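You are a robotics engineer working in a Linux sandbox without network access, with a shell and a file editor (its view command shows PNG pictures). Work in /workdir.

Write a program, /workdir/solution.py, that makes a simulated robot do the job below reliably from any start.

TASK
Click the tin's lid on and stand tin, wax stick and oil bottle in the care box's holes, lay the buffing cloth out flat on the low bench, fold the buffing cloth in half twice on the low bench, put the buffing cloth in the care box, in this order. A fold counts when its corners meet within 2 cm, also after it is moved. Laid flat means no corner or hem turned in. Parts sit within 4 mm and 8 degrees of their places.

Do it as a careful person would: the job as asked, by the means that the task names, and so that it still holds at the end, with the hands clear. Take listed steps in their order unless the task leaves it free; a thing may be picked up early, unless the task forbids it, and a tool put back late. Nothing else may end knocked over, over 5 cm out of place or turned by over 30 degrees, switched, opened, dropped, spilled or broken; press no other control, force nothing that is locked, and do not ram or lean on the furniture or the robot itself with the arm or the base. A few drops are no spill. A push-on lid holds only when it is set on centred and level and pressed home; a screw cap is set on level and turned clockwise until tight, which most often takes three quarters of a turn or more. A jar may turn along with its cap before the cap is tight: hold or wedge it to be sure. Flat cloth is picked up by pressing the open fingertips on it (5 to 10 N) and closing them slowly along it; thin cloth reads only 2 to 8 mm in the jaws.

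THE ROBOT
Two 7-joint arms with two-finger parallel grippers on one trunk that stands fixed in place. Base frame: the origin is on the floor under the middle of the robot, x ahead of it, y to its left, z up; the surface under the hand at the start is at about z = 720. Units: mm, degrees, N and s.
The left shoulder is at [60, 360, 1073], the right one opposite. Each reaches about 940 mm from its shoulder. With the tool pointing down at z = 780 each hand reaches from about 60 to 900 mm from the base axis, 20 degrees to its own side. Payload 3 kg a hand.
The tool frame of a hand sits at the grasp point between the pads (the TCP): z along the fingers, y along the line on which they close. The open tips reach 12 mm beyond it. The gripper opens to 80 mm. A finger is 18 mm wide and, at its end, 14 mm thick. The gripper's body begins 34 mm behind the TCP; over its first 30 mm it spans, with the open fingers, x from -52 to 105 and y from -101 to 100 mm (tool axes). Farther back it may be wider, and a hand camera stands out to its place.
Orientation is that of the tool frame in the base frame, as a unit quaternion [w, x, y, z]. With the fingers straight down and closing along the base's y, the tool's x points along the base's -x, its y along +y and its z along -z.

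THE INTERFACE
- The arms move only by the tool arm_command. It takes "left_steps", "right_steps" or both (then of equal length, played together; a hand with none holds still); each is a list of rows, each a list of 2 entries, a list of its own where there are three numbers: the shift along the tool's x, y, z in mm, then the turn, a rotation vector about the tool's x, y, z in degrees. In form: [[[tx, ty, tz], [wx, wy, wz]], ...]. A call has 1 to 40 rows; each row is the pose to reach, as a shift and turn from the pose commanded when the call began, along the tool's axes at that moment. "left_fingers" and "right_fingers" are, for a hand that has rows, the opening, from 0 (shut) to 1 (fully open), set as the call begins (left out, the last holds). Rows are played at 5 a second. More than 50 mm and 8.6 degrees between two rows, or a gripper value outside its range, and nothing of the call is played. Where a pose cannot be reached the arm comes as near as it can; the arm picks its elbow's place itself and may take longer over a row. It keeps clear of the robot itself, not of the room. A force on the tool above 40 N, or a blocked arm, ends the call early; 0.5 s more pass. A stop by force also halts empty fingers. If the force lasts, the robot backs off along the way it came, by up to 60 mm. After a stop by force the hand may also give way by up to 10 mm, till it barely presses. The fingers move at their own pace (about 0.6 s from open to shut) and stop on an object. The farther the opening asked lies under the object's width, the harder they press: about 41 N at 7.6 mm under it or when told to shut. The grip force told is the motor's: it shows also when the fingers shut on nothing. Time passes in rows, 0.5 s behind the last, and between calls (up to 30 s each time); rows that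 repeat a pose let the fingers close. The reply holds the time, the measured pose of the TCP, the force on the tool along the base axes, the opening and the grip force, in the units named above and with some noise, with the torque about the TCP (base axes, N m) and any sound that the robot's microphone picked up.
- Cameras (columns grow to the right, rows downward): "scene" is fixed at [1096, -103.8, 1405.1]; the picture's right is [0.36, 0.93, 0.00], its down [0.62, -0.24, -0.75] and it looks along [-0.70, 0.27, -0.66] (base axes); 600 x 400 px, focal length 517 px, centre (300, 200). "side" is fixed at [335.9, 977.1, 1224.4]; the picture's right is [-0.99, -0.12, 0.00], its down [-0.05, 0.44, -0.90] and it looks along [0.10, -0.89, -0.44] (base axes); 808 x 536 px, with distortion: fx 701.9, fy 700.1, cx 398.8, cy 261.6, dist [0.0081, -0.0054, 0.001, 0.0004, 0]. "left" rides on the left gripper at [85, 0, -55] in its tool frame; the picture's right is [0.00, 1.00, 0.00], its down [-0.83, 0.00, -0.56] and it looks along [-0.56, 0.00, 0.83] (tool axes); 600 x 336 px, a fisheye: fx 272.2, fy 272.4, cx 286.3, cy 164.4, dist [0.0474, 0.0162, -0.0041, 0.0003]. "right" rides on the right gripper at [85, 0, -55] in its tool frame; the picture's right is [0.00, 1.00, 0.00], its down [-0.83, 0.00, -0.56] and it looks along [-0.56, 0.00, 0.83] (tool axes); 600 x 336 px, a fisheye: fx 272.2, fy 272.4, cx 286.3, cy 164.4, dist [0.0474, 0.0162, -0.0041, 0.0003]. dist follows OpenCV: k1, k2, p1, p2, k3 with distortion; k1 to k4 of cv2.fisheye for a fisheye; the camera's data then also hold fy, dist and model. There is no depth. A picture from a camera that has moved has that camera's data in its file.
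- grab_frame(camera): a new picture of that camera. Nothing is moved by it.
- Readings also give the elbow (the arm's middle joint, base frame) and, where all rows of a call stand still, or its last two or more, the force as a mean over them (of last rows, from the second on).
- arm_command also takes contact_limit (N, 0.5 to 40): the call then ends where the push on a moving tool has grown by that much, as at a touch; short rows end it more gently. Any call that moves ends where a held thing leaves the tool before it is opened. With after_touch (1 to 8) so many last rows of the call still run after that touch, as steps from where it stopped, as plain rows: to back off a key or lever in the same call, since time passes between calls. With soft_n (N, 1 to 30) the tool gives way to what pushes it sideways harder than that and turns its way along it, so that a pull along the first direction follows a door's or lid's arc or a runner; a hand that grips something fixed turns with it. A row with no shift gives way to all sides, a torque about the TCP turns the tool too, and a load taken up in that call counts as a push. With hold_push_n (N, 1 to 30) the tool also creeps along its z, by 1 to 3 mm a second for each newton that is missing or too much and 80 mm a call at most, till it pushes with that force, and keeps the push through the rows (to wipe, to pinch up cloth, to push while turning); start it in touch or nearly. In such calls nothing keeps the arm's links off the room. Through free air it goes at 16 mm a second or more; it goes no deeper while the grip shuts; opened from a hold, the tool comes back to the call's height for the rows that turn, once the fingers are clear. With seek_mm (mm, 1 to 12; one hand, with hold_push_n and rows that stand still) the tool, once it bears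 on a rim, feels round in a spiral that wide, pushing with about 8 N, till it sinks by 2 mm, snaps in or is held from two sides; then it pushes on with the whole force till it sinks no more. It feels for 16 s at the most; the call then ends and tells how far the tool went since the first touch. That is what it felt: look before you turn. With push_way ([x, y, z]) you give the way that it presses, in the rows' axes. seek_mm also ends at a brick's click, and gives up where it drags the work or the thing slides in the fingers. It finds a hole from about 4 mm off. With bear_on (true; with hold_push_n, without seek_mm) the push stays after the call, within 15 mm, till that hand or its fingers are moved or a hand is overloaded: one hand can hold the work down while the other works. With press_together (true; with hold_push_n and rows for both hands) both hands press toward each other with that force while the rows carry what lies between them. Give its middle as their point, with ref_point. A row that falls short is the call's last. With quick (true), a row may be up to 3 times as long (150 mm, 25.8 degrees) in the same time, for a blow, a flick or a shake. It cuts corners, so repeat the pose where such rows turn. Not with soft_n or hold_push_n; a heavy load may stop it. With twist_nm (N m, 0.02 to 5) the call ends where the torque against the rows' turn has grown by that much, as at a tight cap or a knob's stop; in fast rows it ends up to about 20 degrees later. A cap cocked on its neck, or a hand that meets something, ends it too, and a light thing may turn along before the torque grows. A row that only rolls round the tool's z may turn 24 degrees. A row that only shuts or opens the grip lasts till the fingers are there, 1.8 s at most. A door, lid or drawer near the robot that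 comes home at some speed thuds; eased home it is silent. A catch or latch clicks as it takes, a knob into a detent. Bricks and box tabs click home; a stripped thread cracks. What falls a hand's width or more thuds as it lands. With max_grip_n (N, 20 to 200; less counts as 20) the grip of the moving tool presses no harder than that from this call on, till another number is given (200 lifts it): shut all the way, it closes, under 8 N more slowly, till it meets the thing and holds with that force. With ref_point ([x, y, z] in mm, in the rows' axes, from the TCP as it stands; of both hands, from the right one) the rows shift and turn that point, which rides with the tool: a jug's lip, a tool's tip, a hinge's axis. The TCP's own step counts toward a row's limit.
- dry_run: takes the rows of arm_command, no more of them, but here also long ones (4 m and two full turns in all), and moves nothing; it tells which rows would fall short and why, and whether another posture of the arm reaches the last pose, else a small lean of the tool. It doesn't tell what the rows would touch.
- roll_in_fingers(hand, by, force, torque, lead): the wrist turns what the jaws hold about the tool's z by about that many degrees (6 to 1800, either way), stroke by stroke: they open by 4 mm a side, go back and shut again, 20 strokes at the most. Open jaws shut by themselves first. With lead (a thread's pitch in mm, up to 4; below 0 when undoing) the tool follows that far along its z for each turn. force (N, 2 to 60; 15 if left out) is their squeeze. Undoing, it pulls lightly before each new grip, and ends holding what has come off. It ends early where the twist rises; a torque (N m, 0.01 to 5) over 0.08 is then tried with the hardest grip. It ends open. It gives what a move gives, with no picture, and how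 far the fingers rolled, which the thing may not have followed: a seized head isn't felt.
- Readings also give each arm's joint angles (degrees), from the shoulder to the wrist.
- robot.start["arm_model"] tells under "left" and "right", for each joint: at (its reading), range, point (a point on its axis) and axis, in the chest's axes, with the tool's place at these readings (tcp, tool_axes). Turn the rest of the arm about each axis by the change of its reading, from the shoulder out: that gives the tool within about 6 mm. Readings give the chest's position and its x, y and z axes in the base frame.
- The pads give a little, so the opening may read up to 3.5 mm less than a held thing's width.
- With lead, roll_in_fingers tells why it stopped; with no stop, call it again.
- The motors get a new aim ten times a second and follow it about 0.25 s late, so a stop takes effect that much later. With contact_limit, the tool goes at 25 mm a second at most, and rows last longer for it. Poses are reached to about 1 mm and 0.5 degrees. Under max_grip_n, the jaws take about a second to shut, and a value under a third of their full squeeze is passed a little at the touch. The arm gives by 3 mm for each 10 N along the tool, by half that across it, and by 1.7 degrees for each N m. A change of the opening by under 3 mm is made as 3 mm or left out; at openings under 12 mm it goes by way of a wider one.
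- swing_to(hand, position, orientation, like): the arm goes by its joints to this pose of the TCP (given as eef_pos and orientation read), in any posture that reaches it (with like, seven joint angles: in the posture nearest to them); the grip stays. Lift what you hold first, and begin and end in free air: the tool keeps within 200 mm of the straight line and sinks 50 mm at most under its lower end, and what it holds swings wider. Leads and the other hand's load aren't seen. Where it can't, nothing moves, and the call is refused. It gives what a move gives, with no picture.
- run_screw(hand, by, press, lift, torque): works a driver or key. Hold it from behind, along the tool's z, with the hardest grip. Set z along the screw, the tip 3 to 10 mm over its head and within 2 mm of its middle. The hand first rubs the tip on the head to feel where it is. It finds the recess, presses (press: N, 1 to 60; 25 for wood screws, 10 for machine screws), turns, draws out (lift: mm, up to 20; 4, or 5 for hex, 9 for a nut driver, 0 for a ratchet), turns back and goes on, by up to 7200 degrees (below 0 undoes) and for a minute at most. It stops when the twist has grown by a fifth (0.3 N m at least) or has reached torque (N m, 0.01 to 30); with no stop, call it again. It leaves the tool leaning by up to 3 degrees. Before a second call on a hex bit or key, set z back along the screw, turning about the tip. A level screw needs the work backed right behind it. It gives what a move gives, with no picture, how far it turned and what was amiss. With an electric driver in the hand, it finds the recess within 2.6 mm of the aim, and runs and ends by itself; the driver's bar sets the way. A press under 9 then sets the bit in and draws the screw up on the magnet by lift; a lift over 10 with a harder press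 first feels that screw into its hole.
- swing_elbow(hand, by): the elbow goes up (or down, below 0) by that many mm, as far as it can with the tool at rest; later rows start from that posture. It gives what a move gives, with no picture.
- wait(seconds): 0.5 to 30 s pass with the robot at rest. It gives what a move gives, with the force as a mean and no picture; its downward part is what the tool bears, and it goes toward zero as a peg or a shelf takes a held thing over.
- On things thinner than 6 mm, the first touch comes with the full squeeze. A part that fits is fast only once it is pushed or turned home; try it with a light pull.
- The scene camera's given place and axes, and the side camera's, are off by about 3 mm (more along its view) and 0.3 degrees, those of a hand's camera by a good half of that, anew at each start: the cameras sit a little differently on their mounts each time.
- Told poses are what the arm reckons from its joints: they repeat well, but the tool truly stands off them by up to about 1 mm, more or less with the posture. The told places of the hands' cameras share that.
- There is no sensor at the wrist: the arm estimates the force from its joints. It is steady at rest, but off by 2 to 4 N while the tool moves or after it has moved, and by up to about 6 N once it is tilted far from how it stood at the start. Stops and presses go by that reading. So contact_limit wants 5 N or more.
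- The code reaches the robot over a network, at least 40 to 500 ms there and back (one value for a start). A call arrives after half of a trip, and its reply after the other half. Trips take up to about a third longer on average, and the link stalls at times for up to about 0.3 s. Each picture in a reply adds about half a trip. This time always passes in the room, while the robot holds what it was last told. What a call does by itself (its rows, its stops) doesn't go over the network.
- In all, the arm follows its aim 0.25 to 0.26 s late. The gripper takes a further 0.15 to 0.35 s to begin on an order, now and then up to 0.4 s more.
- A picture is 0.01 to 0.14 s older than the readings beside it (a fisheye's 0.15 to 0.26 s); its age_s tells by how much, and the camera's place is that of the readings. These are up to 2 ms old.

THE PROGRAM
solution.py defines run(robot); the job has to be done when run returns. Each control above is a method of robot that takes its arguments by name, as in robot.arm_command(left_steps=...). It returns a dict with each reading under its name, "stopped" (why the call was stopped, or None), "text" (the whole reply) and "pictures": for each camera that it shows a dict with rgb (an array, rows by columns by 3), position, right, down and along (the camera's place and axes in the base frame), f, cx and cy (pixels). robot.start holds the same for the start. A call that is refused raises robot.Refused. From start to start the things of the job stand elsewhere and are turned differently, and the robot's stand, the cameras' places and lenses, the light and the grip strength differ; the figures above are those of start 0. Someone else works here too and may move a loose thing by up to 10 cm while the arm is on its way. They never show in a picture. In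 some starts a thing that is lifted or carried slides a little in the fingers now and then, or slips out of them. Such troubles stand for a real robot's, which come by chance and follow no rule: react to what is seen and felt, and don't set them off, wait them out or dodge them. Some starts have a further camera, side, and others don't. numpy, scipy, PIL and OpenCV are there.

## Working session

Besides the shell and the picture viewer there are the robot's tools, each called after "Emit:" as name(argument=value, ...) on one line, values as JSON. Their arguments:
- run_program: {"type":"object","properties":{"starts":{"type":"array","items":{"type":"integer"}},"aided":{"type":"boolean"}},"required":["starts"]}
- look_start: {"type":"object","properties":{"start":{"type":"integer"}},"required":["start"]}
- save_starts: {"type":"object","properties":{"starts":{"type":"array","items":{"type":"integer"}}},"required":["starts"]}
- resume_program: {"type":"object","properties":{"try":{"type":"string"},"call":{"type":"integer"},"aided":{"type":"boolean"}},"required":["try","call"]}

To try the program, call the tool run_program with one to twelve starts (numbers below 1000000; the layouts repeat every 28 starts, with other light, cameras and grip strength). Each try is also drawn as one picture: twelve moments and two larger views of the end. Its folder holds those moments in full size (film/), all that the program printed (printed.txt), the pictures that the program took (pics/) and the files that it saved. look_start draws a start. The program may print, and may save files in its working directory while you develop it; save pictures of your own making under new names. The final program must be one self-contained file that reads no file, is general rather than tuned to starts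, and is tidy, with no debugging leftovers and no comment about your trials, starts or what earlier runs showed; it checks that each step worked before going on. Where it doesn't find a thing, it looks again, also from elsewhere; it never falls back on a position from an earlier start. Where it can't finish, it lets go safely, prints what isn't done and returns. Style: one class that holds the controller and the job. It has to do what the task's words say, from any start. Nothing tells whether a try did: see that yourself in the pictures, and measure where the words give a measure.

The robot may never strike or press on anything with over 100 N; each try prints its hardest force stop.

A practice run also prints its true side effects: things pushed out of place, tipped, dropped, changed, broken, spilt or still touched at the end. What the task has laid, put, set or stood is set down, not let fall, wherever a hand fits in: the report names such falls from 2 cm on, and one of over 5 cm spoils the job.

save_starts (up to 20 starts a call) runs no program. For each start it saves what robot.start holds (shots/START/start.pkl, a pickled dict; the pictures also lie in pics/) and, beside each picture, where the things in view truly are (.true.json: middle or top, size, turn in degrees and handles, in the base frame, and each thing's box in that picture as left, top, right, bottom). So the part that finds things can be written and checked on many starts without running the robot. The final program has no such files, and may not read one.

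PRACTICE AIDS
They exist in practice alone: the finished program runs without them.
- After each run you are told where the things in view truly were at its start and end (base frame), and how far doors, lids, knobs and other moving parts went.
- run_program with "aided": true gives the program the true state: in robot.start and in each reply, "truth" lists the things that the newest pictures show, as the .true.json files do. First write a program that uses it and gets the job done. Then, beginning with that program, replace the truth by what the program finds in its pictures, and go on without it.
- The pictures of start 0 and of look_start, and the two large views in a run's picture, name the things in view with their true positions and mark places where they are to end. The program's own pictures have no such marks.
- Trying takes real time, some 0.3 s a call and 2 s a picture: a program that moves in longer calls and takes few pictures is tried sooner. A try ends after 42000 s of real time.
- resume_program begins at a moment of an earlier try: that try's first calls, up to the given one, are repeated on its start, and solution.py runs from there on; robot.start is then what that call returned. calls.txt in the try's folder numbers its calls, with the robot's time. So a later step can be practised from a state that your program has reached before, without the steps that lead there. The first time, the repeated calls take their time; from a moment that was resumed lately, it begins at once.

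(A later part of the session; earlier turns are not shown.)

Emit:
run_program(starts=[280,282,283,284,285,286,288,289,291,297,299,304], aided=true)

```text
start 280: the program ran to its end; ended at 1433 s after 693 calls; force stops 5, the hardest at 40 N; side effects: none; picture: runs/094_start280/film.png
truly, at the start (base frame, mm): polish tin middle [378.0, 172.0, 754.0], turned -50.0 degrees; wax stick middle [545.0, 138.0, 768.0], turned -82.0 degrees; oil bottle middle [600.0, 138.0, 783.0], turned -90.0 degrees; polish lid middle [488.0, 138.0, 743.0], turned -90.0 degrees; buffing cloth middle [473.0, 325.0, 741.0], its own corners [[433.0, 428.0, 721.0], [475.0, 312.0, 721.0], [546.0, 234.0, 721.0], [396.0, 324.0, 721.0]], 22% lying open; low bench top [633.0, 340.0, 720.0], turned -90.0 degrees; care box top [500.0, -119.0, 743.0], turned -90.0 degrees; care box middle [500.0, -80.0, 757.0], turned -90.0 degrees; care kit board middle [500.0, -30.0, 735.0], turned -90.0 degrees
truly, at the end (base frame, mm): polish tin middle [435.0, 35.0, 760.0], turned -166.0 degrees; wax stick middle [511.0, 37.0, 774.0], turned -89.0 degrees; oil bottle middle [572.0, 36.0, 789.0], turned -90.0 degrees; polish lid middle [435.0, 35.0, 775.0], turned -111.0 degrees; buffing cloth middle [536.0, 319.0, 725.0], its own corners [[608.0, 408.0, 723.0], [605.0, 399.0, 721.0], [617.0, 404.0, 726.0], [621.0, 411.0, 725.0]], 26% lying open; low bench top [633.0, 340.0, 720.0], turned -90.0 degrees; care box top [500.0, -119.0, 743.0], turned -90.0 degrees
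truly, parts that move: first castor wheel turns from 0 (shut) to 360 (open) degrees: -0 at the start, -0 to -0 on the way, -0 at the end; first castor fork turns from 0 (shut) to 360 (open) degrees: 0 at the start, 0 to 0 on the way, 0 at the end

start 282: the program ran to its end; ended at 1279 s after 630 calls; force stops 1, the hardest at 40 N; side effects: none; picture: runs/094_start282/film.png
truly, at the start (base frame, mm): polish tin middle [387.0, 305.0, 747.0], turned 119.0 degrees; wax stick middle [545.0, 238.0, 768.0], turned -82.0 degrees; oil bottle middle [600.0, 238.0, 783.0], turned -90.0 degrees; polish lid middle [488.0, 238.0, 743.0], turned -90.0 degrees; buffing cloth middle [499.0, 516.0, 742.0], its own corners [[466.0, 628.0, 721.0], [497.0, 487.0, 721.0], [589.0, 458.0, 774.0], [418.0, 545.0, 721.0]], 18% lying open; low bench top [633.0, 440.0, 720.0], turned -90.0 degrees; care box top [500.0, -19.0, 743.0], turned -90.0 degrees; care box middle [500.0, 20.0, 757.0], turned -90.0 degrees; care kit board middle [500.0, 70.0, 735.0], turned -90.0 degrees
truly, at the end (base frame, mm): polish tin middle [428.0, 135.0, 760.0], turned 81.0 degrees; wax stick middle [503.0, 138.0, 774.0], turned -88.0 degrees; oil bottle middle [563.0, 140.0, 789.0], turned -89.0 degrees; polish lid middle [428.0, 135.0, 775.0], turned -104.0 degrees; buffing cloth middle [496.0, 493.0, 724.0], its own corners [[649.0, 676.0, 721.0], [379.0, 643.0, 721.0], [351.0, 311.0, 721.0], [652.0, 329.0, 737.0]], 81% lying open; low bench top [633.0, 440.0, 720.0], turned -90.0 degrees; care box top [496.0, -17.0, 743.0], turned -88.0 degrees
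truly, parts that move: first castor wheel turns from 0 (shut) to 360 (open) degrees: -0 at the start, -0 to -0 on the way, -0 at the end; first castor fork turns from 0 (shut) to 360 (open) degrees: 0 at the start, 0 to 0 on the way, 0 at the end

start 283: the program ran to its end; ended at 1397 s after 755 calls; force stops 3, the hardest at 40 N; side effects: none; picture: runs/094_start283/film.png
truly, at the start (base frame, mm): polish tin middle [410.0, 188.0, 754.0], turned -90.0 degrees; wax stick middle [322.0, 234.0, 730.0], turned 25.0 degrees; oil bottle middle [600.0, 188.0, 783.0], turned -90.0 degrees; polish lid middle [488.0, 188.0, 743.0], turned -90.0 degrees; buffing cloth middle [558.0, 426.0, 739.0], its own corners [[560.0, 554.0, 735.0], [554.0, 419.0, 721.0], [558.0, 301.0, 721.0], [495.0, 477.0, 721.0]], 27% lying open; low bench top [632.0, 390.0, 720.0], turned -90.0 degrees; care box top [500.0, -69.0, 743.0], turned -90.0 degrees; care box middle [500.0, -30.0, 757.0], turned -90.0 degrees; care kit board middle [500.0, 20.0, 735.0], turned -90.0 degrees
truly, at the end (base frame, mm): polish tin middle [436.0, 87.0, 760.0], turned -102.0 degrees; wax stick middle [511.0, 86.0, 774.0], turned 90.0 degrees; oil bottle middle [571.0, 87.0, 789.0], turned -90.0 degrees; polish lid middle [436.0, 87.0, 775.0], turned -109.0 degrees; buffing cloth middle [534.0, 460.0, 728.0], its own corners [[414.0, 617.0, 721.0], [467.0, 333.0, 721.0], [627.0, 296.0, 721.0], [600.0, 586.0, 728.0]], 52% lying open; low bench top [632.0, 390.0, 720.0], turned -90.0 degrees; care box top [500.0, -69.0, 743.0], turned -90.0 degrees
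truly, parts that move: first castor wheel turns from 0 (shut) to 360 (open) degrees: -0 at the start, -0 to -0 on the way, -0 at the end; first castor fork turns from 0 (shut) to 360 (open) degrees: 0 at the start, 0 to 0 on the way, 0 at the end

start 284: the program ran to its end; ended at 1574 s after 922 calls; force stops 3, the hardest at 40 N; side effects: none; picture: runs/094_start284/film.png
truly, at the start (base frame, mm): polish tin middle [343.0, 223.0, 746.0], turned 2.0 degrees; wax stick middle [495.0, 138.0, 768.0], turned -82.0 degrees; oil bottle middle [550.0, 138.0, 783.0], turned -90.0 degrees; polish lid middle [438.0, 138.0, 743.0], turned -90.0 degrees; buffing cloth middle [469.0, 338.0, 743.0], its own corners [[430.0, 453.0, 723.0], [473.0, 330.0, 721.0], [519.0, 229.0, 721.0], [374.0, 350.0, 722.0]], 25% lying open; low bench top [583.0, 340.0, 720.0], turned -90.0 degrees; care box top [450.0, -119.0, 743.0], turned -90.0 degrees; care box middle [450.0, -80.0, 757.0], turned -90.0 degrees; care kit board middle [450.0, -30.0, 735.0], turned -90.0 degrees; folded orange t-shirt middle [470.0, 811.0, 749.0], turned -89.0 degrees; folded orange t-shirt middle [476.0, 803.0, 729.0], turned -91.0 degrees
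truly, at the end (base frame, mm): polish tin middle [721.0, 136.0, 737.0], turned -129.0 degrees; wax stick middle [510.0, 140.0, 768.0], turned -82.0 degrees; oil bottle middle [550.0, 138.0, 783.0], turned -90.0 degrees; polish lid middle [438.0, 138.0, 743.0], turned -90.0 degrees; buffing cloth middle [516.0, 391.0, 722.0], its own corners [[343.0, 209.0, 726.0], [693.0, 224.0, 724.0], [691.0, 569.0, 725.0], [338.0, 558.0, 724.0]], 98% lying open; low bench top [583.0, 340.0, 720.0], turned -90.0 degrees; care box top [450.0, -119.0, 743.0], turned -90.0 degrees
truly, parts that move: first castor wheel turns from 0 (shut) to 360 (open) degrees: -0 at the start, -0 to -0 on the way, -0 at the end; first castor fork turns from 0 (shut) to 360 (open) degrees: 0 at the start, 0 to 0 on the way, 0 at the end

start 285: the program ran to its end; ended at 1227 s after 640 calls; force stops 10, the hardest at 40 N; side effects: none; picture: runs/094_start285/film.png
truly, at the start (base frame, mm): polish tin middle [360.0, 38.0, 754.0], turned -90.0 degrees; wax stick middle [495.0, 38.0, 768.0], turned -82.0 degrees; oil bottle middle [550.0, 38.0, 783.0], turned -90.0 degrees; polish lid middle [438.0, 38.0, 743.0], turned -90.0 degrees; buffing cloth middle [526.0, 285.0, 745.0], its own corners [[498.0, 404.0, 721.0], [531.0, 267.0, 721.0], [600.0, 194.0, 723.0], [431.0, 279.0, 721.0]], 19% lying open; low bench top [582.0, 240.0, 720.0], turned -90.0 degrees; care box top [450.0, -219.0, 743.0], turned -90.0 degrees; care box middle [450.0, -180.0, 757.0], turned -90.0 degrees; care kit board middle [450.0, -130.0, 735.0], turned -90.0 degrees
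truly, at the end (base frame, mm): polish tin middle [386.0, -65.0, 760.0], turned -108.0 degrees; wax stick middle [461.0, -65.0, 774.0], turned -90.0 degrees; oil bottle middle [522.0, -63.0, 789.0], turned -90.0 degrees; polish lid middle [386.0, -65.0, 775.0], turned -108.0 degrees; buffing cloth middle [619.0, 293.0, 723.0], its own corners [[470.0, 116.0, 721.0], [477.0, 466.0, 723.0], [781.0, 466.0, 732.0], [775.0, 126.0, 730.0]], 87% lying open; low bench top [582.0, 240.0, 720.0], turned -90.0 degrees; care box top [450.0, -219.0, 743.0], turned -90.0 degrees
truly, parts that move: first castor fork turns from 0 (shut) to 360 (open) degrees: 0 at the start, 0 to 0 on the way, 0 at the end; first castor wheel turns from 0 (shut) to 360 (open) degrees: -0 at the start, -0 to -0 on the way, -0 at the end

start 286: the program ran to its end; ended at 1303 s after 619 calls; force stops 2, the hardest at 40 N; side effects: none; picture: runs/094_start286/film.png
truly, at the start (base frame, mm): polish tin middle [396.0, 135.0, 754.0], turned 100.0 degrees; wax stick middle [545.0, 88.0, 768.0], turned -82.0 degrees; oil bottle middle [600.0, 88.0, 783.0], turned -90.0 degrees; polish lid middle [488.0, 88.0, 743.0], turned -90.0 degrees; buffing cloth middle [485.0, 311.0, 738.0], its own corners [[448.0, 430.0, 721.0], [479.0, 294.0, 721.0], [560.0, 192.0, 721.0], [391.0, 324.0, 721.0]], 25% lying open; low bench top [633.0, 290.0, 720.0], turned -90.0 degrees; care box top [500.0, -169.0, 743.0], turned -90.0 degrees; care box middle [500.0, -130.0, 757.0], turned -90.0 degrees; care kit board middle [500.0, -80.0, 735.0], turned -90.0 degrees; folded orange t-shirt middle [520.0, 761.0, 749.0], turned -89.0 degrees
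truly, at the end (base frame, mm): polish tin middle [435.0, -15.0, 760.0], turned -28.0 degrees; wax stick middle [512.0, -14.0, 774.0], turned -90.0 degrees; oil bottle middle [572.0, -14.0, 789.0], turned -90.0 degrees; polish lid middle [435.0, -15.0, 775.0], turned -108.0 degrees; buffing cloth middle [583.0, 347.0, 724.0], its own corners [[436.0, 518.0, 729.0], [743.0, 523.0, 721.0], [761.0, 177.0, 725.0], [426.0, 169.0, 721.0]], 89% lying open; low bench top [633.0, 290.0, 720.0], turned -90.0 degrees; care box top [500.0, -169.0, 743.0], turned -90.0 degrees
truly, parts that move: first castor wheel turns from 0 (shut) to 360 (open) degrees: -0 at the start, -0 to -0 on the way, -0 at the end; first castor fork turns from 0 (shut) to 360 (open) degrees: 0 at the start, 0 to 0 on the way, 0 at the end

start 288: the program ran to its end; ended at 1233 s after 658 calls; force stops 4, the hardest at 40 N; side effects: none; picture: runs/094_start288/film.png
truly, at the start (base frame, mm): polish tin middle [360.0, 188.0, 754.0], turned -90.0 degrees; wax stick middle [495.0, 188.0, 768.0], turned -82.0 degrees; oil bottle middle [550.0, 188.0, 783.0], turned -90.0 degrees; polish lid middle [438.0, 188.0, 743.0], turned -90.0 degrees; buffing cloth middle [530.0, 415.0, 745.0], its own corners [[518.0, 526.0, 721.0], [538.0, 404.0, 721.0], [570.0, 290.0, 722.0], [439.0, 441.0, 721.0]], 17% lying open; low bench top [582.0, 390.0, 720.0], turned -90.0 degrees; care box top [450.0, -69.0, 743.0], turned -90.0 degrees; care box middle [450.0, -30.0, 757.0], turned -90.0 degrees; care kit board middle [450.0, 20.0, 735.0], turned -90.0 degrees; folded orange t-shirt middle [470.0, 861.0, 749.0], turned -89.0 degrees; folded orange t-shirt middle [476.0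, 853.0, 729.0], turned -91.0 degrees
truly, at the end (base frame, mm): polish tin middle [384.0, 87.0, 760.0], turned -101.0 degrees; wax stick middle [457.0, 88.0, 774.0], turned -90.0 degrees; oil bottle middle [520.0, 87.0, 789.0], turned -91.0 degrees; polish lid middle [384.0, 87.0, 775.0], turned -105.0 degrees; buffing cloth middle [453.0, 426.0, 723.0], its own corners [[283.0, 257.0, 721.0], [602.0, 258.0, 743.0], [633.0, 599.0, 723.0], [282.0, 597.0, 725.0]], 93% lying open; low bench top [582.0, 390.0, 720.0], turned -90.0 degrees; care box top [448.0, -68.0, 743.0], turned -90.0 degrees
truly, parts that move: first castor wheel turns from 0 (shut) to 360 (open) degrees: -0 at the start, -0 to -0 on the way, -0 at the end; first castor fork turns from 0 (shut) to 360 (open) degrees: 0 at the start, 0 to 0 on the way, 0 at the end

start 289: the program ran to its end; ended at 1227 s after 635 calls; force stops 1, the hardest at 40 N; side effects: none; picture: runs/094_start289/film.png
truly, at the start (base frame, mm): polish tin middle [341.0, 258.0, 754.0], turned -16.0 degrees; wax stick middle [495.0, 238.0, 768.0], turned -82.0 degrees; oil bottle middle [550.0, 238.0, 783.0], turned -90.0 degrees; polish lid middle [438.0, 238.0, 743.0], turned -90.0 degrees; buffing cloth middle [447.0, 421.0, 740.0], its own corners [[417.0, 558.0, 721.0], [459.0, 417.0, 721.0], [501.0, 313.0, 721.0], [376.0, 438.0, 721.0]], 26% lying open; low bench top [583.0, 440.0, 720.0], turned -90.0 degrees; care box top [450.0, -19.0, 743.0], turned -90.0 degrees; care box middle [450.0, 20.0, 757.0], turned -90.0 degrees; care kit board middle [450.0, 70.0, 735.0], turned -90.0 degrees
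truly, at the end (base frame, mm): polish tin middle [385.0, 134.0, 760.0], turned -59.0 degrees; wax stick middle [461.0, 136.0, 774.0], turned -91.0 degrees; oil bottle middle [522.0, 136.0, 789.0], turned -90.0 degrees; polish lid middle [385.0, 134.0, 775.0], turned -108.0 degrees; buffing cloth middle [477.0, 366.0, 737.0], its own corners [[569.0, 324.0, 725.0], [517.0, 324.0, 721.0], [539.0, 422.0, 721.0], [405.0, 347.0, 743.0]], 22% lying open; low bench top [583.0, 440.0, 720.0], turned -90.0 degrees; care box top [450.0, -19.0, 743.0], turned -90.0 degrees
truly, parts that move: first castor wheel turns from 0 (shut) to 360 (open) degrees: -0 at the start, -0 to -0 on the way, -0 at the end; first castor fork turns from 0 (shut) to 360 (open) degrees: 0 at the start, 0 to 0 on the way, 0 at the end

start 291: the program ran to its end; ended at 1338 s after 685 calls; force stops 1, the hardest at 40 N; side effects: none; picture: runs/094_start291/film.png
truly, at the start (base frame, mm): polish tin middle [350.0, 126.0, 754.0], turned 21.0 degrees; wax stick middle [495.0, 88.0, 768.0], turned -82.0 degrees; oil bottle middle [550.0, 88.0, 783.0], turned -90.0 degrees; polish lid middle [438.0, 88.0, 743.0], turned -90.0 degrees; buffing cloth middle [489.0, 269.0, 746.0], its own corners [[442.0, 369.0, 729.0], [496.0, 264.0, 721.0], [560.0, 146.0, 721.0], [393.0, 271.0, 727.0]], 19% lying open; low bench top [583.0, 290.0, 720.0], turned -90.0 degrees; care box top [450.0, -169.0, 743.0], turned -90.0 degrees; care box middle [450.0, -130.0, 757.0], turned -90.0 degrees; care kit board middle [450.0, -80.0, 735.0], turned -90.0 degrees
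truly, at the end (base frame, mm): polish tin middle [387.0, -15.0, 760.0], turned -85.0 degrees; wax stick middle [460.0, -13.0, 774.0], turned -89.0 degrees; oil bottle middle [521.0, -14.0, 789.0], turned -90.0 degrees; polish lid middle [387.0, -15.0, 775.0], turned -105.0 degrees; buffing cloth middle [579.0, 332.0, 724.0], its own corners [[753.0, 498.0, 721.0], [432.0, 511.0, 721.0], [450.0, 160.0, 723.0], [720.0, 159.0, 723.0]], 85% lying open; low bench top [583.0, 290.0, 720.0], turned -90.0 degrees; care box top [450.0, -169.0, 743.0], turned -90.0 degrees
truly, parts that move: first castor wheel turns from 0 (shut) to 360 (open) degrees: -0 at the start, -0 to -0 on the way, -0 at the end; first castor fork turns from 0 (shut) to 360 (open) degrees: 0 at the start, 0 to 0 on the way, 0 at the end

start 297: the program ran to its end; ended at 1296 s after 606 calls; force stops 6, the hardest at 40 N; side effects: none; picture: runs/094_start297/film.png
truly, at the start (base frame, mm): polish tin middle [407.0, 68.0, 754.0], turned -90.0 degrees; wax stick middle [545.0, 38.0, 768.0], turned -82.0 degrees; oil bottle middle [600.0, 38.0, 783.0], turned -90.0 degrees; polish lid middle [488.0, 38.0, 743.0], turned -90.0 degrees; buffing cloth middle [485.0, 270.0, 738.0], its own corners [[451.0, 365.0, 721.0], [489.0, 250.0, 721.0], [615.0, 134.0, 721.0], [400.0, 308.0, 721.0]], 27% lying open; low bench top [633.0, 240.0, 720.0], turned -90.0 degrees; care box top [500.0, -219.0, 743.0], turned -90.0 degrees; care box middle [500.0, -180.0, 757.0], turned -90.0 degrees; care kit board middle [500.0, -130.0, 735.0], turned -90.0 degrees
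truly, at the end (base frame, mm): polish tin middle [436.0, -65.0, 760.0], turned 148.0 degrees; wax stick middle [512.0, -64.0, 774.0], turned -90.0 degrees; oil bottle middle [572.0, -65.0, 789.0], turned -90.0 degrees; polish lid middle [436.0, -65.0, 775.0], turned -112.0 degrees; buffing cloth middle [592.0, 292.0, 724.0], its own corners [[685.0, 118.0, 723.0], [681.0, 465.0, 722.0], [429.0, 464.0, 721.0], [437.0, 122.0, 729.0]], 80% lying open; low bench top [633.0, 240.0, 720.0], turned -90.0 degrees; care box top [500.0, -219.0, 743.0], turned -90.0 degrees
truly, parts that move: first castor wheel turns from 0 (shut) to 360 (open) degrees: -0 at the start, -0 to -0 on the way, -0 at the end; first castor fork turns from 0 (shut) to 360 (open) degrees: 0 at the start, 0 to 0 on the way, 0 at the end

start 299: the program ran to its end; ended at 1300 s after 721 calls; force stops 0; side effects: none; picture: runs/094_start299/film.png
truly, at the start (base frame, mm): polish tin middle [299.0, 132.0, 747.0], turned -172.0 degrees; wax stick middle [495.0, 88.0, 768.0], turned -82.0 degrees; oil bottle middle [550.0, 88.0, 783.0], turned -90.0 degrees; polish lid middle [438.0, 88.0, 743.0], turned -90.0 degrees; buffing cloth middle [525.0, 334.0, 744.0], its own corners [[477.0, 438.0, 726.0], [525.0, 327.0, 721.0], [554.0, 222.0, 721.0], [426.0, 328.0, 721.0]], 23% lying open; low bench top [582.0, 290.0, 720.0], turned -90.0 degrees; care box top [450.0, -169.0, 743.0], turned -90.0 degrees; care box middle [450.0, -130.0, 757.0], turned -90.0 degrees; care kit board middle [450.0, -80.0, 735.0], turned -90.0 degrees
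truly, at the end (base frame, mm): polish tin middle [384.0, -12.0, 760.0], turned -159.0 degrees; wax stick middle [460.0, -13.0, 774.0], turned -90.0 degrees; oil bottle middle [522.0, -13.0, 789.0], turned -90.0 degrees; polish lid middle [384.0, -12.0, 775.0], turned -104.0 degrees; buffing cloth middle [450.0, -160.0, 748.0], its own corners [[527.0, -61.0, 744.0], [528.0, -73.0, 746.0], [507.0, -68.0, 749.0], [542.0, -82.0, 748.0]], 26% lying open; low bench top [582.0, 290.0, 720.0], turned -90.0 degrees; care box top [449.0, -168.0, 743.0], turned -90.0 degrees
truly, parts that move: first castor wheel turns from 0 (shut) to 360 (open) degrees: -0 at the start, -0 to -0 on the way, -0 at the end; first castor fork turns from 0 (shut) to 360 (open) degrees: 0 at the start, 0 to 0 on the way, 0 at the end

start 304: the program ran to its end; ended at 1363 s after 721 calls; force stops 1, the hardest at 40 N; side effects: none; picture: runs/094_start304/film.png
truly, at the start (base frame, mm): polish tin middle [346.0, 208.0, 747.0], turned -40.0 degrees; wax stick middle [495.0, 138.0, 768.0], turned -82.0 degrees; oil bottle middle [550.0, 138.0, 783.0], turned -90.0 degrees; polish lid middle [438.0, 138.0, 743.0], turned -90.0 degrees; buffing cloth middle [449.0, 324.0, 741.0], its own corners [[429.0, 455.0, 722.0], [469.0, 323.0, 721.0], [510.0, 223.0, 721.0], [338.0, 337.0, 721.0]], 25% lying open; low bench top [582.0, 340.0, 720.0], turned -90.0 degrees; care box top [450.0, -119.0, 743.0], turned -90.0 degrees; care box middle [450.0, -80.0, 757.0], turned -90.0 degrees; care kit board middle [450.0, -30.0, 735.0], turned -90.0 degrees
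truly, at the end (base frame, mm): polish tin middle [385.0, 36.0, 760.0], turned -4.0 degrees; wax stick middle [461.0, 37.0, 774.0], turned -91.0 degrees; oil bottle middle [522.0, 36.0, 789.0], turned -90.0 degrees; polish lid middle [385.0, 36.0, 775.0], turned -106.0 degrees; buffing cloth middle [585.0, 384.0, 727.0], its own corners [[393.0, 508.0, 723.0], [685.0, 532.0, 721.0], [629.0, 211.0, 721.0], [525.0, 266.0, 721.0]], 56% lying open; low bench top [582.0, 340.0, 720.0], turned -90.0 degrees; care box top [450.0, -119.0, 743.0], turned -90.0 degrees
truly, parts that move: first castor wheel turns from 0 (shut) to 360 (open) degrees: -0 at the start, -0 to -0 on the way, -0 at the end; first castor fork turns from 0 (shut) to 360 (open) degrees: 0 at the start, 0 to 0 on the way, 0 at the end
```

```bash
cd /workdir && cat dev/brief.py | head -30; python dev/brief.py runs/094_* | cut -c1-900
```

```text
import sys,re
for d in sys.argv[1:]:
    L=open(d+'/log.txt').read().split('\n'); out=[]; t='0'
    for l in L:
        m=re.search(r' t=(\d+)',l)
        if m: t=m.group(1)
        if 'sheet area' in l:
            m=re.search(r"\['?(\w*)'?\] (TRUE open (\S+))?",l[l.index('stray'):]+' '); out.append('%s(%s)'%(m.group(1) or '-',(m.group(3) or '').lstrip('0')))
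        elif 'handle' in l: out.append('H')
        elif l.startswith('ERROR'): out.append('!'+l[6:].strip()[:34].replace('the cloth','c').replace(' ','_'))
        elif 'FATAL' in l: out.append('FATAL@'+t)
        elif '== rigid' in l: out.append('R@'+t)
        elif '== flat' in l: out.append('\n   FLAT@'+t)
        elif '== folded 350' in l: out.append('F1')
        elif '== grip' in l: out.append('g'+re.search(r'\[.*?\]',l).group(0).replace(' ',''))
        elif '== spine' in l: out.append('sp'+re.search(r'\[.*?\]',l).group(0).replace(' ',''))
        elif '== stack' in l:
            m=re.search(r'stack (\d+).*TRUE spread (\d+) / (\d+)',l); out.append('S%s:%s/%s'%m.groups() if m else 'S?')
        elif '== boxed' in l: out.append('BOXED@'+t+'\n  ')
    print(d[-3:],re.sub(r'((\S+ \S+ )\2{2,})',lambda m: m.group(2)+'xN ',' '.join(out)))
280 R@166 -(.22) H out(.74) in(.88) smooth(1.00) sharp(.99) 
   FLAT@396 F1 g[2.6,1.9] S12:16/18 sp[4.2,3.8] S24:22/22 !the_corners_of_c_do_not_me -(.26) H out(.69) in(.84) smooth(.92) out(.71) in(.87) smooth(1.00) sharp(.98) 
   FLAT@931 F1 g[2.6,1.9] S4:11/11 sp[3.8,3.2] !c_is_not_folded_evenly -(.27) H out(.76) in(.90) smooth(1.00) sharp(1.00) 
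   FLAT@1348 F1 g[1.9,1.9] !an_arm_fell_short FATAL@1418
282 R@188 -(.18) H out(.37) H out(.62) in(.85) smooth(.97) blunt(.97) out(.66) in(.86) smooth(.99) sharp(1.00) 
   FLAT@695 F1 g[2.2,1.9] S28:24/27 S28:24/27 !the_corners_of_c_do_not_me -(.26) H !no_neighbouring_corner_came_out -(.23) H out(.54) in(.81) out(.61) in(.85) smooth(.92) blunt(.92) out(.61) in(.81) FATAL@1269
283 R@277 -(.27) H out(.78) in(.87) smooth(.99) sharp(.99) 
   FLAT@485 F1 g[2.2,2.0] S14:16/16 sp[4.0,3.0] S36:34/35 !the_corners_of_c_do_not_me -(.26) H !no_neighbouring_corner_came_out -(.28) H out(.74) in(.85) smooth(.95) blunt(.95) out(.80) in(.87) smooth(1.00) sharp(.99) 
   FLAT@1113 F1 g[2.5,1.8] S19:11/15 S20:11/15 !the_corners_of_c_do_not_me -(.26) H out(.52) H out(.52) FATAL@1389
284 !stopped_in_row_5_(left_hand):_the_ !(attempt)_find_the_open_tin_was_no !the_open_tin_was_not_found xN !(attempt)_find_the_open_tin_was_no FATAL@654 !(attempt)_find_the_open_tin_was_no -(.25) H out(.78) in(.90) smooth(1.00) blunt(1.00) out(.84) in(.88) smooth(1.00) sharp(1.00) 
   FLAT@1108 F1 g[2.3,2.0] S8:15/15 sp[4.1,2.6] S18:18/18 S16:18/18 S12:14/16 S10:12/14 BOXED@1315
   -(.25) H out(.53) out(.71) in(.85) smooth(.98) FATAL@1566
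285 R@124 -(.19) H out(.73) in(.88) smooth(1.00) sharp(1.00) 
   FLAT@361 F1 g[1.7,2.1] g[1.9,2.5] S4:209/209 sp[5.0,2.7] S27:203/203 !the_corners_of_c_do_not_me -(.26) H out(.65) out(.76) out(.67) H !(attempt)_move_stopped_in_row_1_(l out(.78) in(.87) smooth(.99) sharp(.99) out(.79) in(.87) smooth(.99) blunt(.97) out(.76) in(.87) FATAL@1219
286 R@173 -(.25) H out(.86) in(.89) smooth(1.00) sharp(1.00) 
   FLAT@430 F1 g[2.2,2.2] S9:13/15 sp[4.7,3.2] S17:17/17 S17:18/18 S15:16/17 S14:14/16 S11:14/16 BOXED@647
   -(.25) H out(.67) out(.84) in(.87) smooth(.99) sharp(.99) 
   FLAT@957 F1 g[2.5,1.8] S8:10/11 sp[12.6,11.2] S33:32/33 !the_corners_of_c_do_not_me -(.27) H out(.64) in(.89) FATAL@1293
288 R@128 -(.17) H !no_neighbouring_corner_came_out -(.31) H out(.78) in(.87) smooth(.99) sharp(.99) 
   FLAT@400 F1 g[2.2,2.0] !an_arm_fell_short -(.26) H out(.61) out(.83) in(.85) smooth(.98) blunt(.98) out(.76) in(.86) smooth(.99) sharp(.98) 
   FLAT@923 F1 g[2.2,2.0] !an_arm_fell_short -(.27) H out(.57) out(.72) in(.82) smooth(.93) FATAL@1225
289 R@154 -(.26) H !no_neighbouring_corner_came_out -(.27) H out(.72) out(.70) in(.88) smooth(1.00) blunt(1.00) out(.73) in(.89) smooth(1.00) sharp(1.00) 
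   FLAT@791 F1 g[2.6,1.8] S13:33/33 sp[11.3,3.4] !an_arm_fell_short -(.13) H !an_arm_fell_short !(drop)_an_arm_fell_short -(.17) H !an_arm_fell_short -(.25) H !no_neighbouring_corner_came_out -(.22) FATAL@1219
291 R@166 -(.19) H !c_was_missed -(.19) H !no_neighbouring_corner_came_out -(.47) H out(.73) in(.88) smooth(1.00) sharp(.98) 
   FLAT@511 F1 g[1.8,1.8] g[2.3,2.3] g[2.5,2.8] S21:28/29 S22:28/29 !the_corners_of_c_do_not_me -(.28) H out(.85) in(.87) smooth(.99) blunt(.99) out(.81) in(.87) smooth(.99) blunt(.99) out(.89) in(.87) smooth(.99) blunt(.98) out(.81) out(.81) in(.85) FATAL@1330
297 R@181 -(.27) H !no_neighbouring_corner_came_out -(.31) H out(.81) in(.85) smooth(.98) sharp(.98) 
   FLAT@497 F1 g[1.7,1.7] g[1.7,2.3] S17:25/25 S16:25/25 !the_corners_of_c_do_not_me -(.26) H out(.60) !c_is_no_longer_in_its_plac out(.60) !c_is_no_longer_in_its_plac out(.60) H out(.82) in(.86) smooth(.97) sharp(.97) out(.78) out(.87) in(.87) smooth(1.00) sharp(.98) out(.80) FATAL@1288
299 !the_open_tin_is_no_longer_in_its_p R@218 -(.23) H !no_neighbouring_corner_came_out -(.35) H !no_neighbouring_corner_came_out -(.34) H !c_is_no_longer_in_its_plac -(.35) H !the_lowest_corner_of_c_was -(.21) H !the_lowest_corner_of_c_was -(.23) H !the_lowest_corner_of_c_was -(.25) H out(.75) in(.82) out(.80) in(.88) smooth(.98) blunt(.99) out(.83) in(.85) smooth(1.00) sharp(1.00) 
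   FLAT@1142 F1 g[2.7,2.4] S10:11/12 sp[4.4,3.1] S34:38/38 !the_corners_of_c_do_not_me FATAL@1292
304 R@187 -(.25) H out(.74) out(.76) in(.84) smooth(.96) sharp(.96) out(.78) in(.89) smooth(1.00) sharp(1.00) 
   FLAT@612 F1 g[2.5,1.9] S14:20/20 sp[6.3,3.4] S18:19/19 S18:19/19 S12:13/18 S11:11/17 BOXED@802
   -(.25) H out(.80) in(.88) smooth(1.00) sharp(1.00) 
   FLAT@1037 F1 g[2.3,1.9] S8:21/21 sp[5.2,2.7] S16:44/45 S19:45/45 S18:44/44 S15:43/43 S17:42/42 !the_corners_of_c_do_not_me -(.23) H out(.56) FATAL@1355
```

```bash
cd /workdir; for d in runs/094_*; do echo "== ${d: -3}"; grep -hE "== (stack|over|boxed|down|spine|hanging|flat)|ERROR (the corners|the cloth is not fol|an arm)" $d/log.txt | sed -E 's/ \[\[[0-9]{3}, .*//; s/stack ([0-9.]+) \[\[.*\]\] \[[^]]*\] TRUE/stack \1 /; s/TRUE spread//; s/  == //; s/, /,/g' | awk '/^stack/{n++; if(n>1) next} !/^stack/{n=0} {print}' | cut -c1-120; done
```

```text
== 280
flat
over  18 / 33 [[0,0,28],[0,-7,25],[13,-13,1],[15,0,3]] top 755 [615. 398. 723.]
stack 12.0  spread 16 / 18 [[0,0,8],[-8,-4,8],[-11,-12,1],[-9,1,2]] top 744
spine [4.2,3.8]  16 / 16 [[0,0,7],[-16,1,8],[-7,-3,1],[-5,5,4]] top 759
hanging [4.2,3.8]  20 / 33 [[0,0,143],[-2,-2,160],[-17,-7,131],[-4,8,146]] top 1037
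down  23 / 23 [[0,0,29],[-15,-2,31],[4,-3,24],[-10,15,27]] top 782
stack 24.9  spread 22 / 22 [[0,0,29],[-15,-1,32],[3,-2,24],[-11,15,27]] top 773
ERROR the corners of the cloth do not meet
flat
over  21 / 36 [[0,0,20],[17,3,1],[20,6,3],[2,7,33]] top 753 [608. 407. 723.]
stack 4.4  spread 11 / 11 [[0,0,9],[-1,-3,1],[2,0,3],[6,5,3]] top 736
spine [3.8,3.2]  40 / 41 [[0,0,1],[29,-20,1],[33,-18,3],[36,-18,7]] top 750
hanging [3.8,3.2]  29 / 56 [[0,0,175],[-21,-20,127],[-17,-13,128],[2,-28,129]] top 1032
down  49 / 49 [[0,0,24],[37,-19,24],[39,-14,26],[40,-28,32]] top 774
ERROR the cloth is not folded evenly
flat
ERROR an arm fell short
== 282
flat
over  23 / 27 [[0,0,22],[-7,-11,14],[16,-7,1],[9,-5,12]] top 752 [532. 468. 723.]
stack 28.7  spread 24 / 27 [[0,0,8],[-23,-7,21],[-12,-5,1],[-15,-1,6]] top 748
ERROR the corners of the cloth do not meet
== 283
flat
over  16 / 26 [[0,0,25],[0,-10,23],[11,-2,1],[9,3,9]] top 752 [583. 428. 723.]
stack 14.2  spread 16 / 16 [[0,0,7],[-7,-9,9],[-9,0,1],[-11,6,8]] top 746
spine [4.0,3.0]  33 / 33 [[0,0,5],[-32,6,9],[-9,8,1],[-11,11,12]] top 752
hanging [3.8,3.0]  19 / 41 [[0,0,127],[3,16,160],[-15,9,124],[-2,9,128]] top 1031
down  35 / 35 [[0,0,29],[-32,14,31],[-5,12,24],[-5,11,35]] top 775
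stack 36.5  spread 34 / 35 [[0,0,28],[-31,15,31],[-4,13,24],[-5,11,35]] top 762
ERROR the corners of the cloth do not meet
flat
over  21 / 36 [[0,0,20],[1,2,31],[21,3,3],[21,2,1]] top 751 [586. 452. 723.]
stack 19.6  spread 11 / 15 [[0,0,14],[10,4,4],[4,1,3],[4,0,1]] top 737
ERROR the corners of the cloth do not meet
== 284
flat
over  12 / 29 [[0,0,2],[-8,-4,29],[-10,-6,21],[-3,0,1]] top 753 [616. 389. 723.]
stack 8.2  spread 15 / 15 [[0,0,2],[13,-1,1],[5,-6,6],[-2,0,1]] top 741
spine [4.1,2.6]  16 / 17 [[0,0,2],[8,0,3],[-8,-2,7],[-2,0,1]] top 760
hanging [4.1,2.6]  37 / 43 [[0,0,142],[19,-8,142],[21,-7,163],[-16,-5,141]] top 1039
down  18 / 18 [[0,0,26],[4,-9,28],[-14,-9,31],[0,0,24]] top 781
stack 18.0  spread 18 / 18 [[0,0,26],[5,-9,26],[-13,-8,30],[0,0,24]] top 764
boxed
== 285
flat
over  197 / 197 [[0,0,24],[-98,-161,10],[11,-3,1],[9,4,7]] top 760 [626. 295. 723.]
stack 4.1  spread 209 / 209 [[0,0,1],[-120,-171,9],[-10,-13,1],[-12,-6,2]] top 747
spine [5.0,2.7]  208 / 208 [[0,0,5],[-93,-186,10],[1,-16,1],[-2,-8,3]] top 758
hanging [4.8,2.5]  158 / 198 [[0,0,147],[-17,-157,266],[-22,-23,126],[-10,-3,143]] top 1040
down  198 / 198 [[0,0,30],[-116,-161,29],[14,-21,28],[2,-5,28]] top 780
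stack 27.5  spread 203 / 203 [[0,0,30],[-116,-166,33],[13,-21,27],[1,-5,28]] top 768
ERROR the corners of the cloth do not meet
== 286
flat
over  16 / 30 [[0,0,27],[-1,-9,24],[10,-10,1],[12,0,5]] top 753 [632. 347. 723.]
stack 9.6  spread 13 / 15 [[0,0,8],[-7,-4,8],[-11,-7,1],[-9,3,2]] top 743
spine [4.7,3.2]  16 / 16 [[0,0,9],[-16,0,8],[-7,-7,1],[-5,3,4]] top 758
hanging [4.7,3.2]  17 / 25 [[0,0,141],[-2,4,161],[-16,1,141],[-3,12,143]] top 1037
down  18 / 18 [[0,0,31],[-18,2,31],[-6,8,24],[-5,14,28]] top 780
stack 17.5  spread 17 / 17 [[0,0,31],[-17,3,31],[-7,9,24],[-5,15,27]] top 763
boxed
flat
over  15 / 26 [[0,0,16],[15,-3,1],[14,-3,4],[10,2,26]] top 748 [639. 344. 723.]
stack 8.2  spread 10 / 11 [[0,0,5],[4,-5,1],[2,-5,3],[10,1,1]] top 735
spine [12.6,11.2]  18 / 19 [[0,0,4],[13,-10,1],[12,-10,3],[18,-4,1]] top 752
hanging [12.6,11.2]  29 / 51 [[0,0,167],[-27,-11,125],[-21,2,144],[-16,-4,142]] top 1032
down  32 / 33 [[0,0,27],[27,-18,34],[14,4,24],[20,-6,26]] top 775
stack 33.7  spread 32 / 33 [[0,0,28],[27,-18,34],[14,4,24],[20,-6,26]] top 772
ERROR the corners of the cloth do not meet
== 288
flat
ERROR an arm fell short
flat
ERROR an arm fell short
== 289
flat
over  34 / 43 [[0,0,1],[-22,2,30],[-24,-1,21],[-17,-29,1]] top 750 [537. 488. 723.]
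stack 13.5  spread 33 / 33 [[0,0,1],[-4,1,1],[-11,1,9],[-14,-30,1]] top 735
spine [11.3,3.4]  33 / 33 [[0,0,1],[-4,1,3],[-16,1,8],[-10,-31,1]] top 751
hanging [11.4,3.4]  116 / 153 [[0,0,62],[22,-1,85],[41,109,162],[2,65,123]] top 1028
ERROR an arm fell short
ERROR an arm fell short
ERROR an arm fell short
== 291
flat
over  17 / 31 [[0,0,1],[-12,-8,27],[-11,9,26],[-7,8,1]] top 757 [629. 345. 723.]
stack 21.6  spread 28 / 29 [[0,0,1],[6,3,7],[21,9,10],[-7,9,1]] top 745
ERROR the corners of the cloth do not meet
== 297
flat
over  17 / 40 [[0,0,38],[-5,-7,28],[7,-13,1],[4,4,3]] top 762 [627. 272. 723.]
stack 17.1  spread 25 / 25 [[0,0,1],[-13,-7,6],[-18,-17,1],[-22,0,1]] top 744
ERROR the corners of the cloth do not meet
== 299
flat
over  26 / 37 [[0,0,3],[-25,6,30],[-26,3,17],[-4,-5,1]] top 750 [634. 358. 723.]
stack 10.1  spread 11 / 12 [[0,0,3],[2,5,3],[-9,3,7],[-3,-5,1]] top 737
spine [4.4,3.1]  21 / 21 [[0,0,3],[0,2,4],[-20,5,6],[-3,-5,1]] top 755
hanging [4.4,3.1]  30 / 49 [[0,0,141],[16,-15,144],[18,-9,165],[-9,-21,126]] top 1035
down  35 / 35 [[0,0,24],[3,-14,26],[-17,-8,29],[15,-23,28]] top 778
stack 34.3  spread 38 / 38 [[0,0,24],[1,-12,26],[-20,-7,29],[15,-21,28]] top 770
ERROR the corners of the cloth do not meet
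== 304
flat
over  18 / 38 [[0,0,2],[-6,-9,1],[-18,1,24],[-17,2,36]] top 756 [611. 402. 723.]
stack 14.8  spread 20 / 20 [[0,0,2],[-5,-9,1],[1,-2,9],[10,4,3]] top 741
spine [6.3,3.4]  19 / 19 [[0,0,3],[-5,-10,1],[-12,1,7],[7,1,4]] top 759
hanging [4.2,3.4]  41 / 48 [[0,0,141],[-6,-13,142],[34,-2,166],[26,-4,141]] top 1040
down  20 / 20 [[0,0,26],[-2,-9,24],[-16,-4,30],[4,-6,30]] top 782
stack 18.9  spread 19 / 19 [[0,0,26],[-2,-9,24],[-15,-4,31],[4,-7,31]] top 765
boxed
flat
over  13 / 32 [[0,0,24],[8,-1,1],[11,7,3],[1,5,32]] top 756 [613. 398. 723.]
stack 8.7  spread 21 / 21 [[0,0,9],[-9,-1,1],[-7,6,3],[8,11,1]] top 742
spine [5.2,2.7]  21 / 21 [[0,0,10],[-2,-6,1],[0,2,3],[14,7,1]] top 756
hanging [5.2,2.7]  35 / 50 [[0,0,166],[-26,-24,131],[-19,-12,154],[-5,-2,143]] top 1036
down  46 / 46 [[0,0,31],[15,-38,24],[-4,4,27],[20,0,24]] top 781
stack 16.8  spread 44 / 45 [[0,0,31],[12,-37,24],[-5,4,28],[19,0,24]] top 770
ERROR the corners of the cloth do not meet
```

```bash
cd /workdir && for s in 280 288 289; do echo "== $s"; grep -B9 "ERROR an arm fell short" runs/094_start$s/log.txt | grep -E "^  #[0-9]+ [lr] |ERROR|drawn" | sed -E 's/rt=[0-9]+ //; s/ F \[[^]]*\]//' | cut -c1-210 | tail -22; done
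```

```text
== 280
  #687 l t=1418.8 n=7  at [601. 389. 755.] err [-0.1  0.3  0.2] 0.3 op 1.9 J [-46, 46, 41, 118, -46, 42, -57]  {'right hand out of reach, approached as far as the arm can': 'row 6 (row 6: the arm is stretched; 
  #687 r t=1418.8 n=7  at [609. 251. 758.] err [-7. -0.  4.] 0.8 op 1.9 J [44, 86, 2, 26, 21, 62, -60]  {'right hand out of reach, approached as far as the arm can': 'row 6 (row 6: the arm is stretched; short b
ERROR an arm fell short
== 288
  #264 l t=460.2 n=7  at [562. 424. 763.] err [-8.7 -2.1  8.2] 1.2 op 2.2 J [-61, 46, 50, 125, -55, 44, -53]  {'right hand out of reach, approached as far as the arm can': 'row 5 (row 5: the arm is stretched; s
  #264 r t=460.2 n=7  at [574. 282. 768.] err [-18.7  -2.5  14.2] 2.9 op 2.0 J [47, 84, 2, 28, 18, 62, -57]  {'right hand out of reach, approached as far as the arm can': 'row 5 (row 5: the arm is stretched; sh
ERROR an arm fell short
  #536 l t=990.9 n=7  at [563. 429. 764.] err [-9.5 -0.8  8.6] 1.0 op 2.0 J [-63, 48, 51, 124, -57, 46, -54]  {'right hand out of reach, approached as far as the arm can': 'row 5 (row 5: the arm is stretched; s
  #536 r t=990.9 n=7  at [564. 291. 771.] err [-25.3  -1.2  17.1] 4.4 op 2.0 J [49, 84, 1, 28, 18, 62, -52]  {'right hand out of reach, approached as far as the arm can': 'row 5 (row 5: the arm is stretched; sh
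ERROR an arm fell short
== 289
  #472 r t=910.6 n=14  at [ 534.  319. 1018.] err [ 0.5 -0.3 -1.4] 0.3 op 3.4 J [55, 46, 2, 64, -7, 50, -30]  
  #473 l t=914.2 n=15  at [ 584.   55. 1022.] err [-0.5 -0.5  0.5] 0.3 op 11.4 J [-106, -9, 136, 123, 5, 35, -63]  
  #473 r t=914.2 n=15  at [ 583. -102. 1020.] err [-1.  -0.4 -0.9] 0.5 op 3.4 J [24, 2, 1, 130, 15, 29, -78]  
  #475 l t=919.1 n=23  at [465.  56. 820.] err [75.9  0.1 57.5] 8.9 op 11.3 J [-123, -20, 164, 141, 20, 10, -67]  {'left hand out of reach, approached as far as the arm can': 'row 16 (row 16: the arm would meet
  #475 r t=919.1 n=23  at [ 456. -102.  814.] err [67.3 -0.9 51.6] 7.8 op 3.4 J [7, 19, 27, 149, 26, -1, -85]  {'left hand out of reach, approached as far as the arm can': 'row 16 (row 16: the arm would meet th
ERROR an arm fell short
  #505 r t=977.3 n=9  at [ 474.  283. 1106.] err [-0.6  0.   0.5] 0.0 op 79.7 J [39, 24, 14, 102, 123, 48, -141]  
  #506 r t=980.1 n=3  at [ 474.  282. 1106.] err [-0.4 -0.2  0.5] 0.1 op 1.8 J [39, 24, 14, 102, 123, 48, -141]  
  #507 r t=983.0 n=11  at [ 660.  327. 1077.] err [-0.4  0.8 -0.4] 0.2 op 1.8 J [64, 59, -30, 51, 40, 26, -59]  
  #507 l t=983.0 n=11  at [ 661.  499. 1076.] err [ 1.   0.1 -0.7] 0.4 op 3.2 J [-8, 12, -5, 102, 2, 66, -104]  
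  #508 r t=990.3 n=23  at [313. 328. 763.] err [-0.7  1.2  1. ] 0.2 op 1.8 J [91, 62, -29, 75, 34, 51, -36]  
  #508 l t=990.3 n=23  at [316. 496. 761.] err [ 1.6 -3.3 -1.3] 0.5 op 3.2 J [-117, 42, 61, 161, -93, 34, -58]  
  #509 l t=992.3 n=2  at [316. 496. 760.] err [ 0.   0.  -0.5] 0.4 op 80.0 J [-117, 42, 61, 161, -94, 34, -57]  
  #510 l t=994.5 n=4  at [316. 496. 787.] err [  0.1  -0.2 -43.6] 0.4 op 80.0 J [-85, 12, 40, 168, -55, 7, -81]  {'left hand out of reach, approached as far as the arm can': "row 2 (row 2: the arm would meet th
ERROR an arm fell short
  #568 l t=1100.6 n=5  at [558. 499. 736.] err [0.7 0.8 0.1] 0.4 op 39.8 J [-64, 47, 42, 125, -64, 33, -123]  
  #569 l t=1102.5 n=6 hold_p at [558. 499. 735.] err [ 0.7  0.9 -1.4] 0.6 op 39.8 J [-63, 47, 41, 125, -64, 33, -123]  
  #570 l t=1108.3 n=2 hold_p at [558. 499. 734.] err [ 0.3  0.  -0.1] 0.3 op 3.2 J [-64, 48, 42, 125, -64, 33, -123]  
  #571 l t=1109.3 n=2  at [557. 499. 749.] err [-1.2  0.1 -3.6] 0.2 op 3.0 J [-66, 46, 44, 126, -62, 34, -124]  
  #572 l t=1111.8 n=10  at [557. 499. 789.] err [  97.  -116.4  -60.7] 60.6 op 3.0 J [-92, 80, 76, 126, -90, 73, -118]  {'left hand out of reach, approached as far as the arm can': 'row 2 (row 2: the arm would 
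  #572 r t=1111.8 n=10  at [315. 325. 811.] err [-144.9   -7.8  -38.6] 27.9 op 2.0 J [82, 53, -16, 79, 16, 50, -1]  {'left hand out of reach, approached as far as the arm can': 'row 2 (row 2: the arm would meet
ERROR an arm fell short
```

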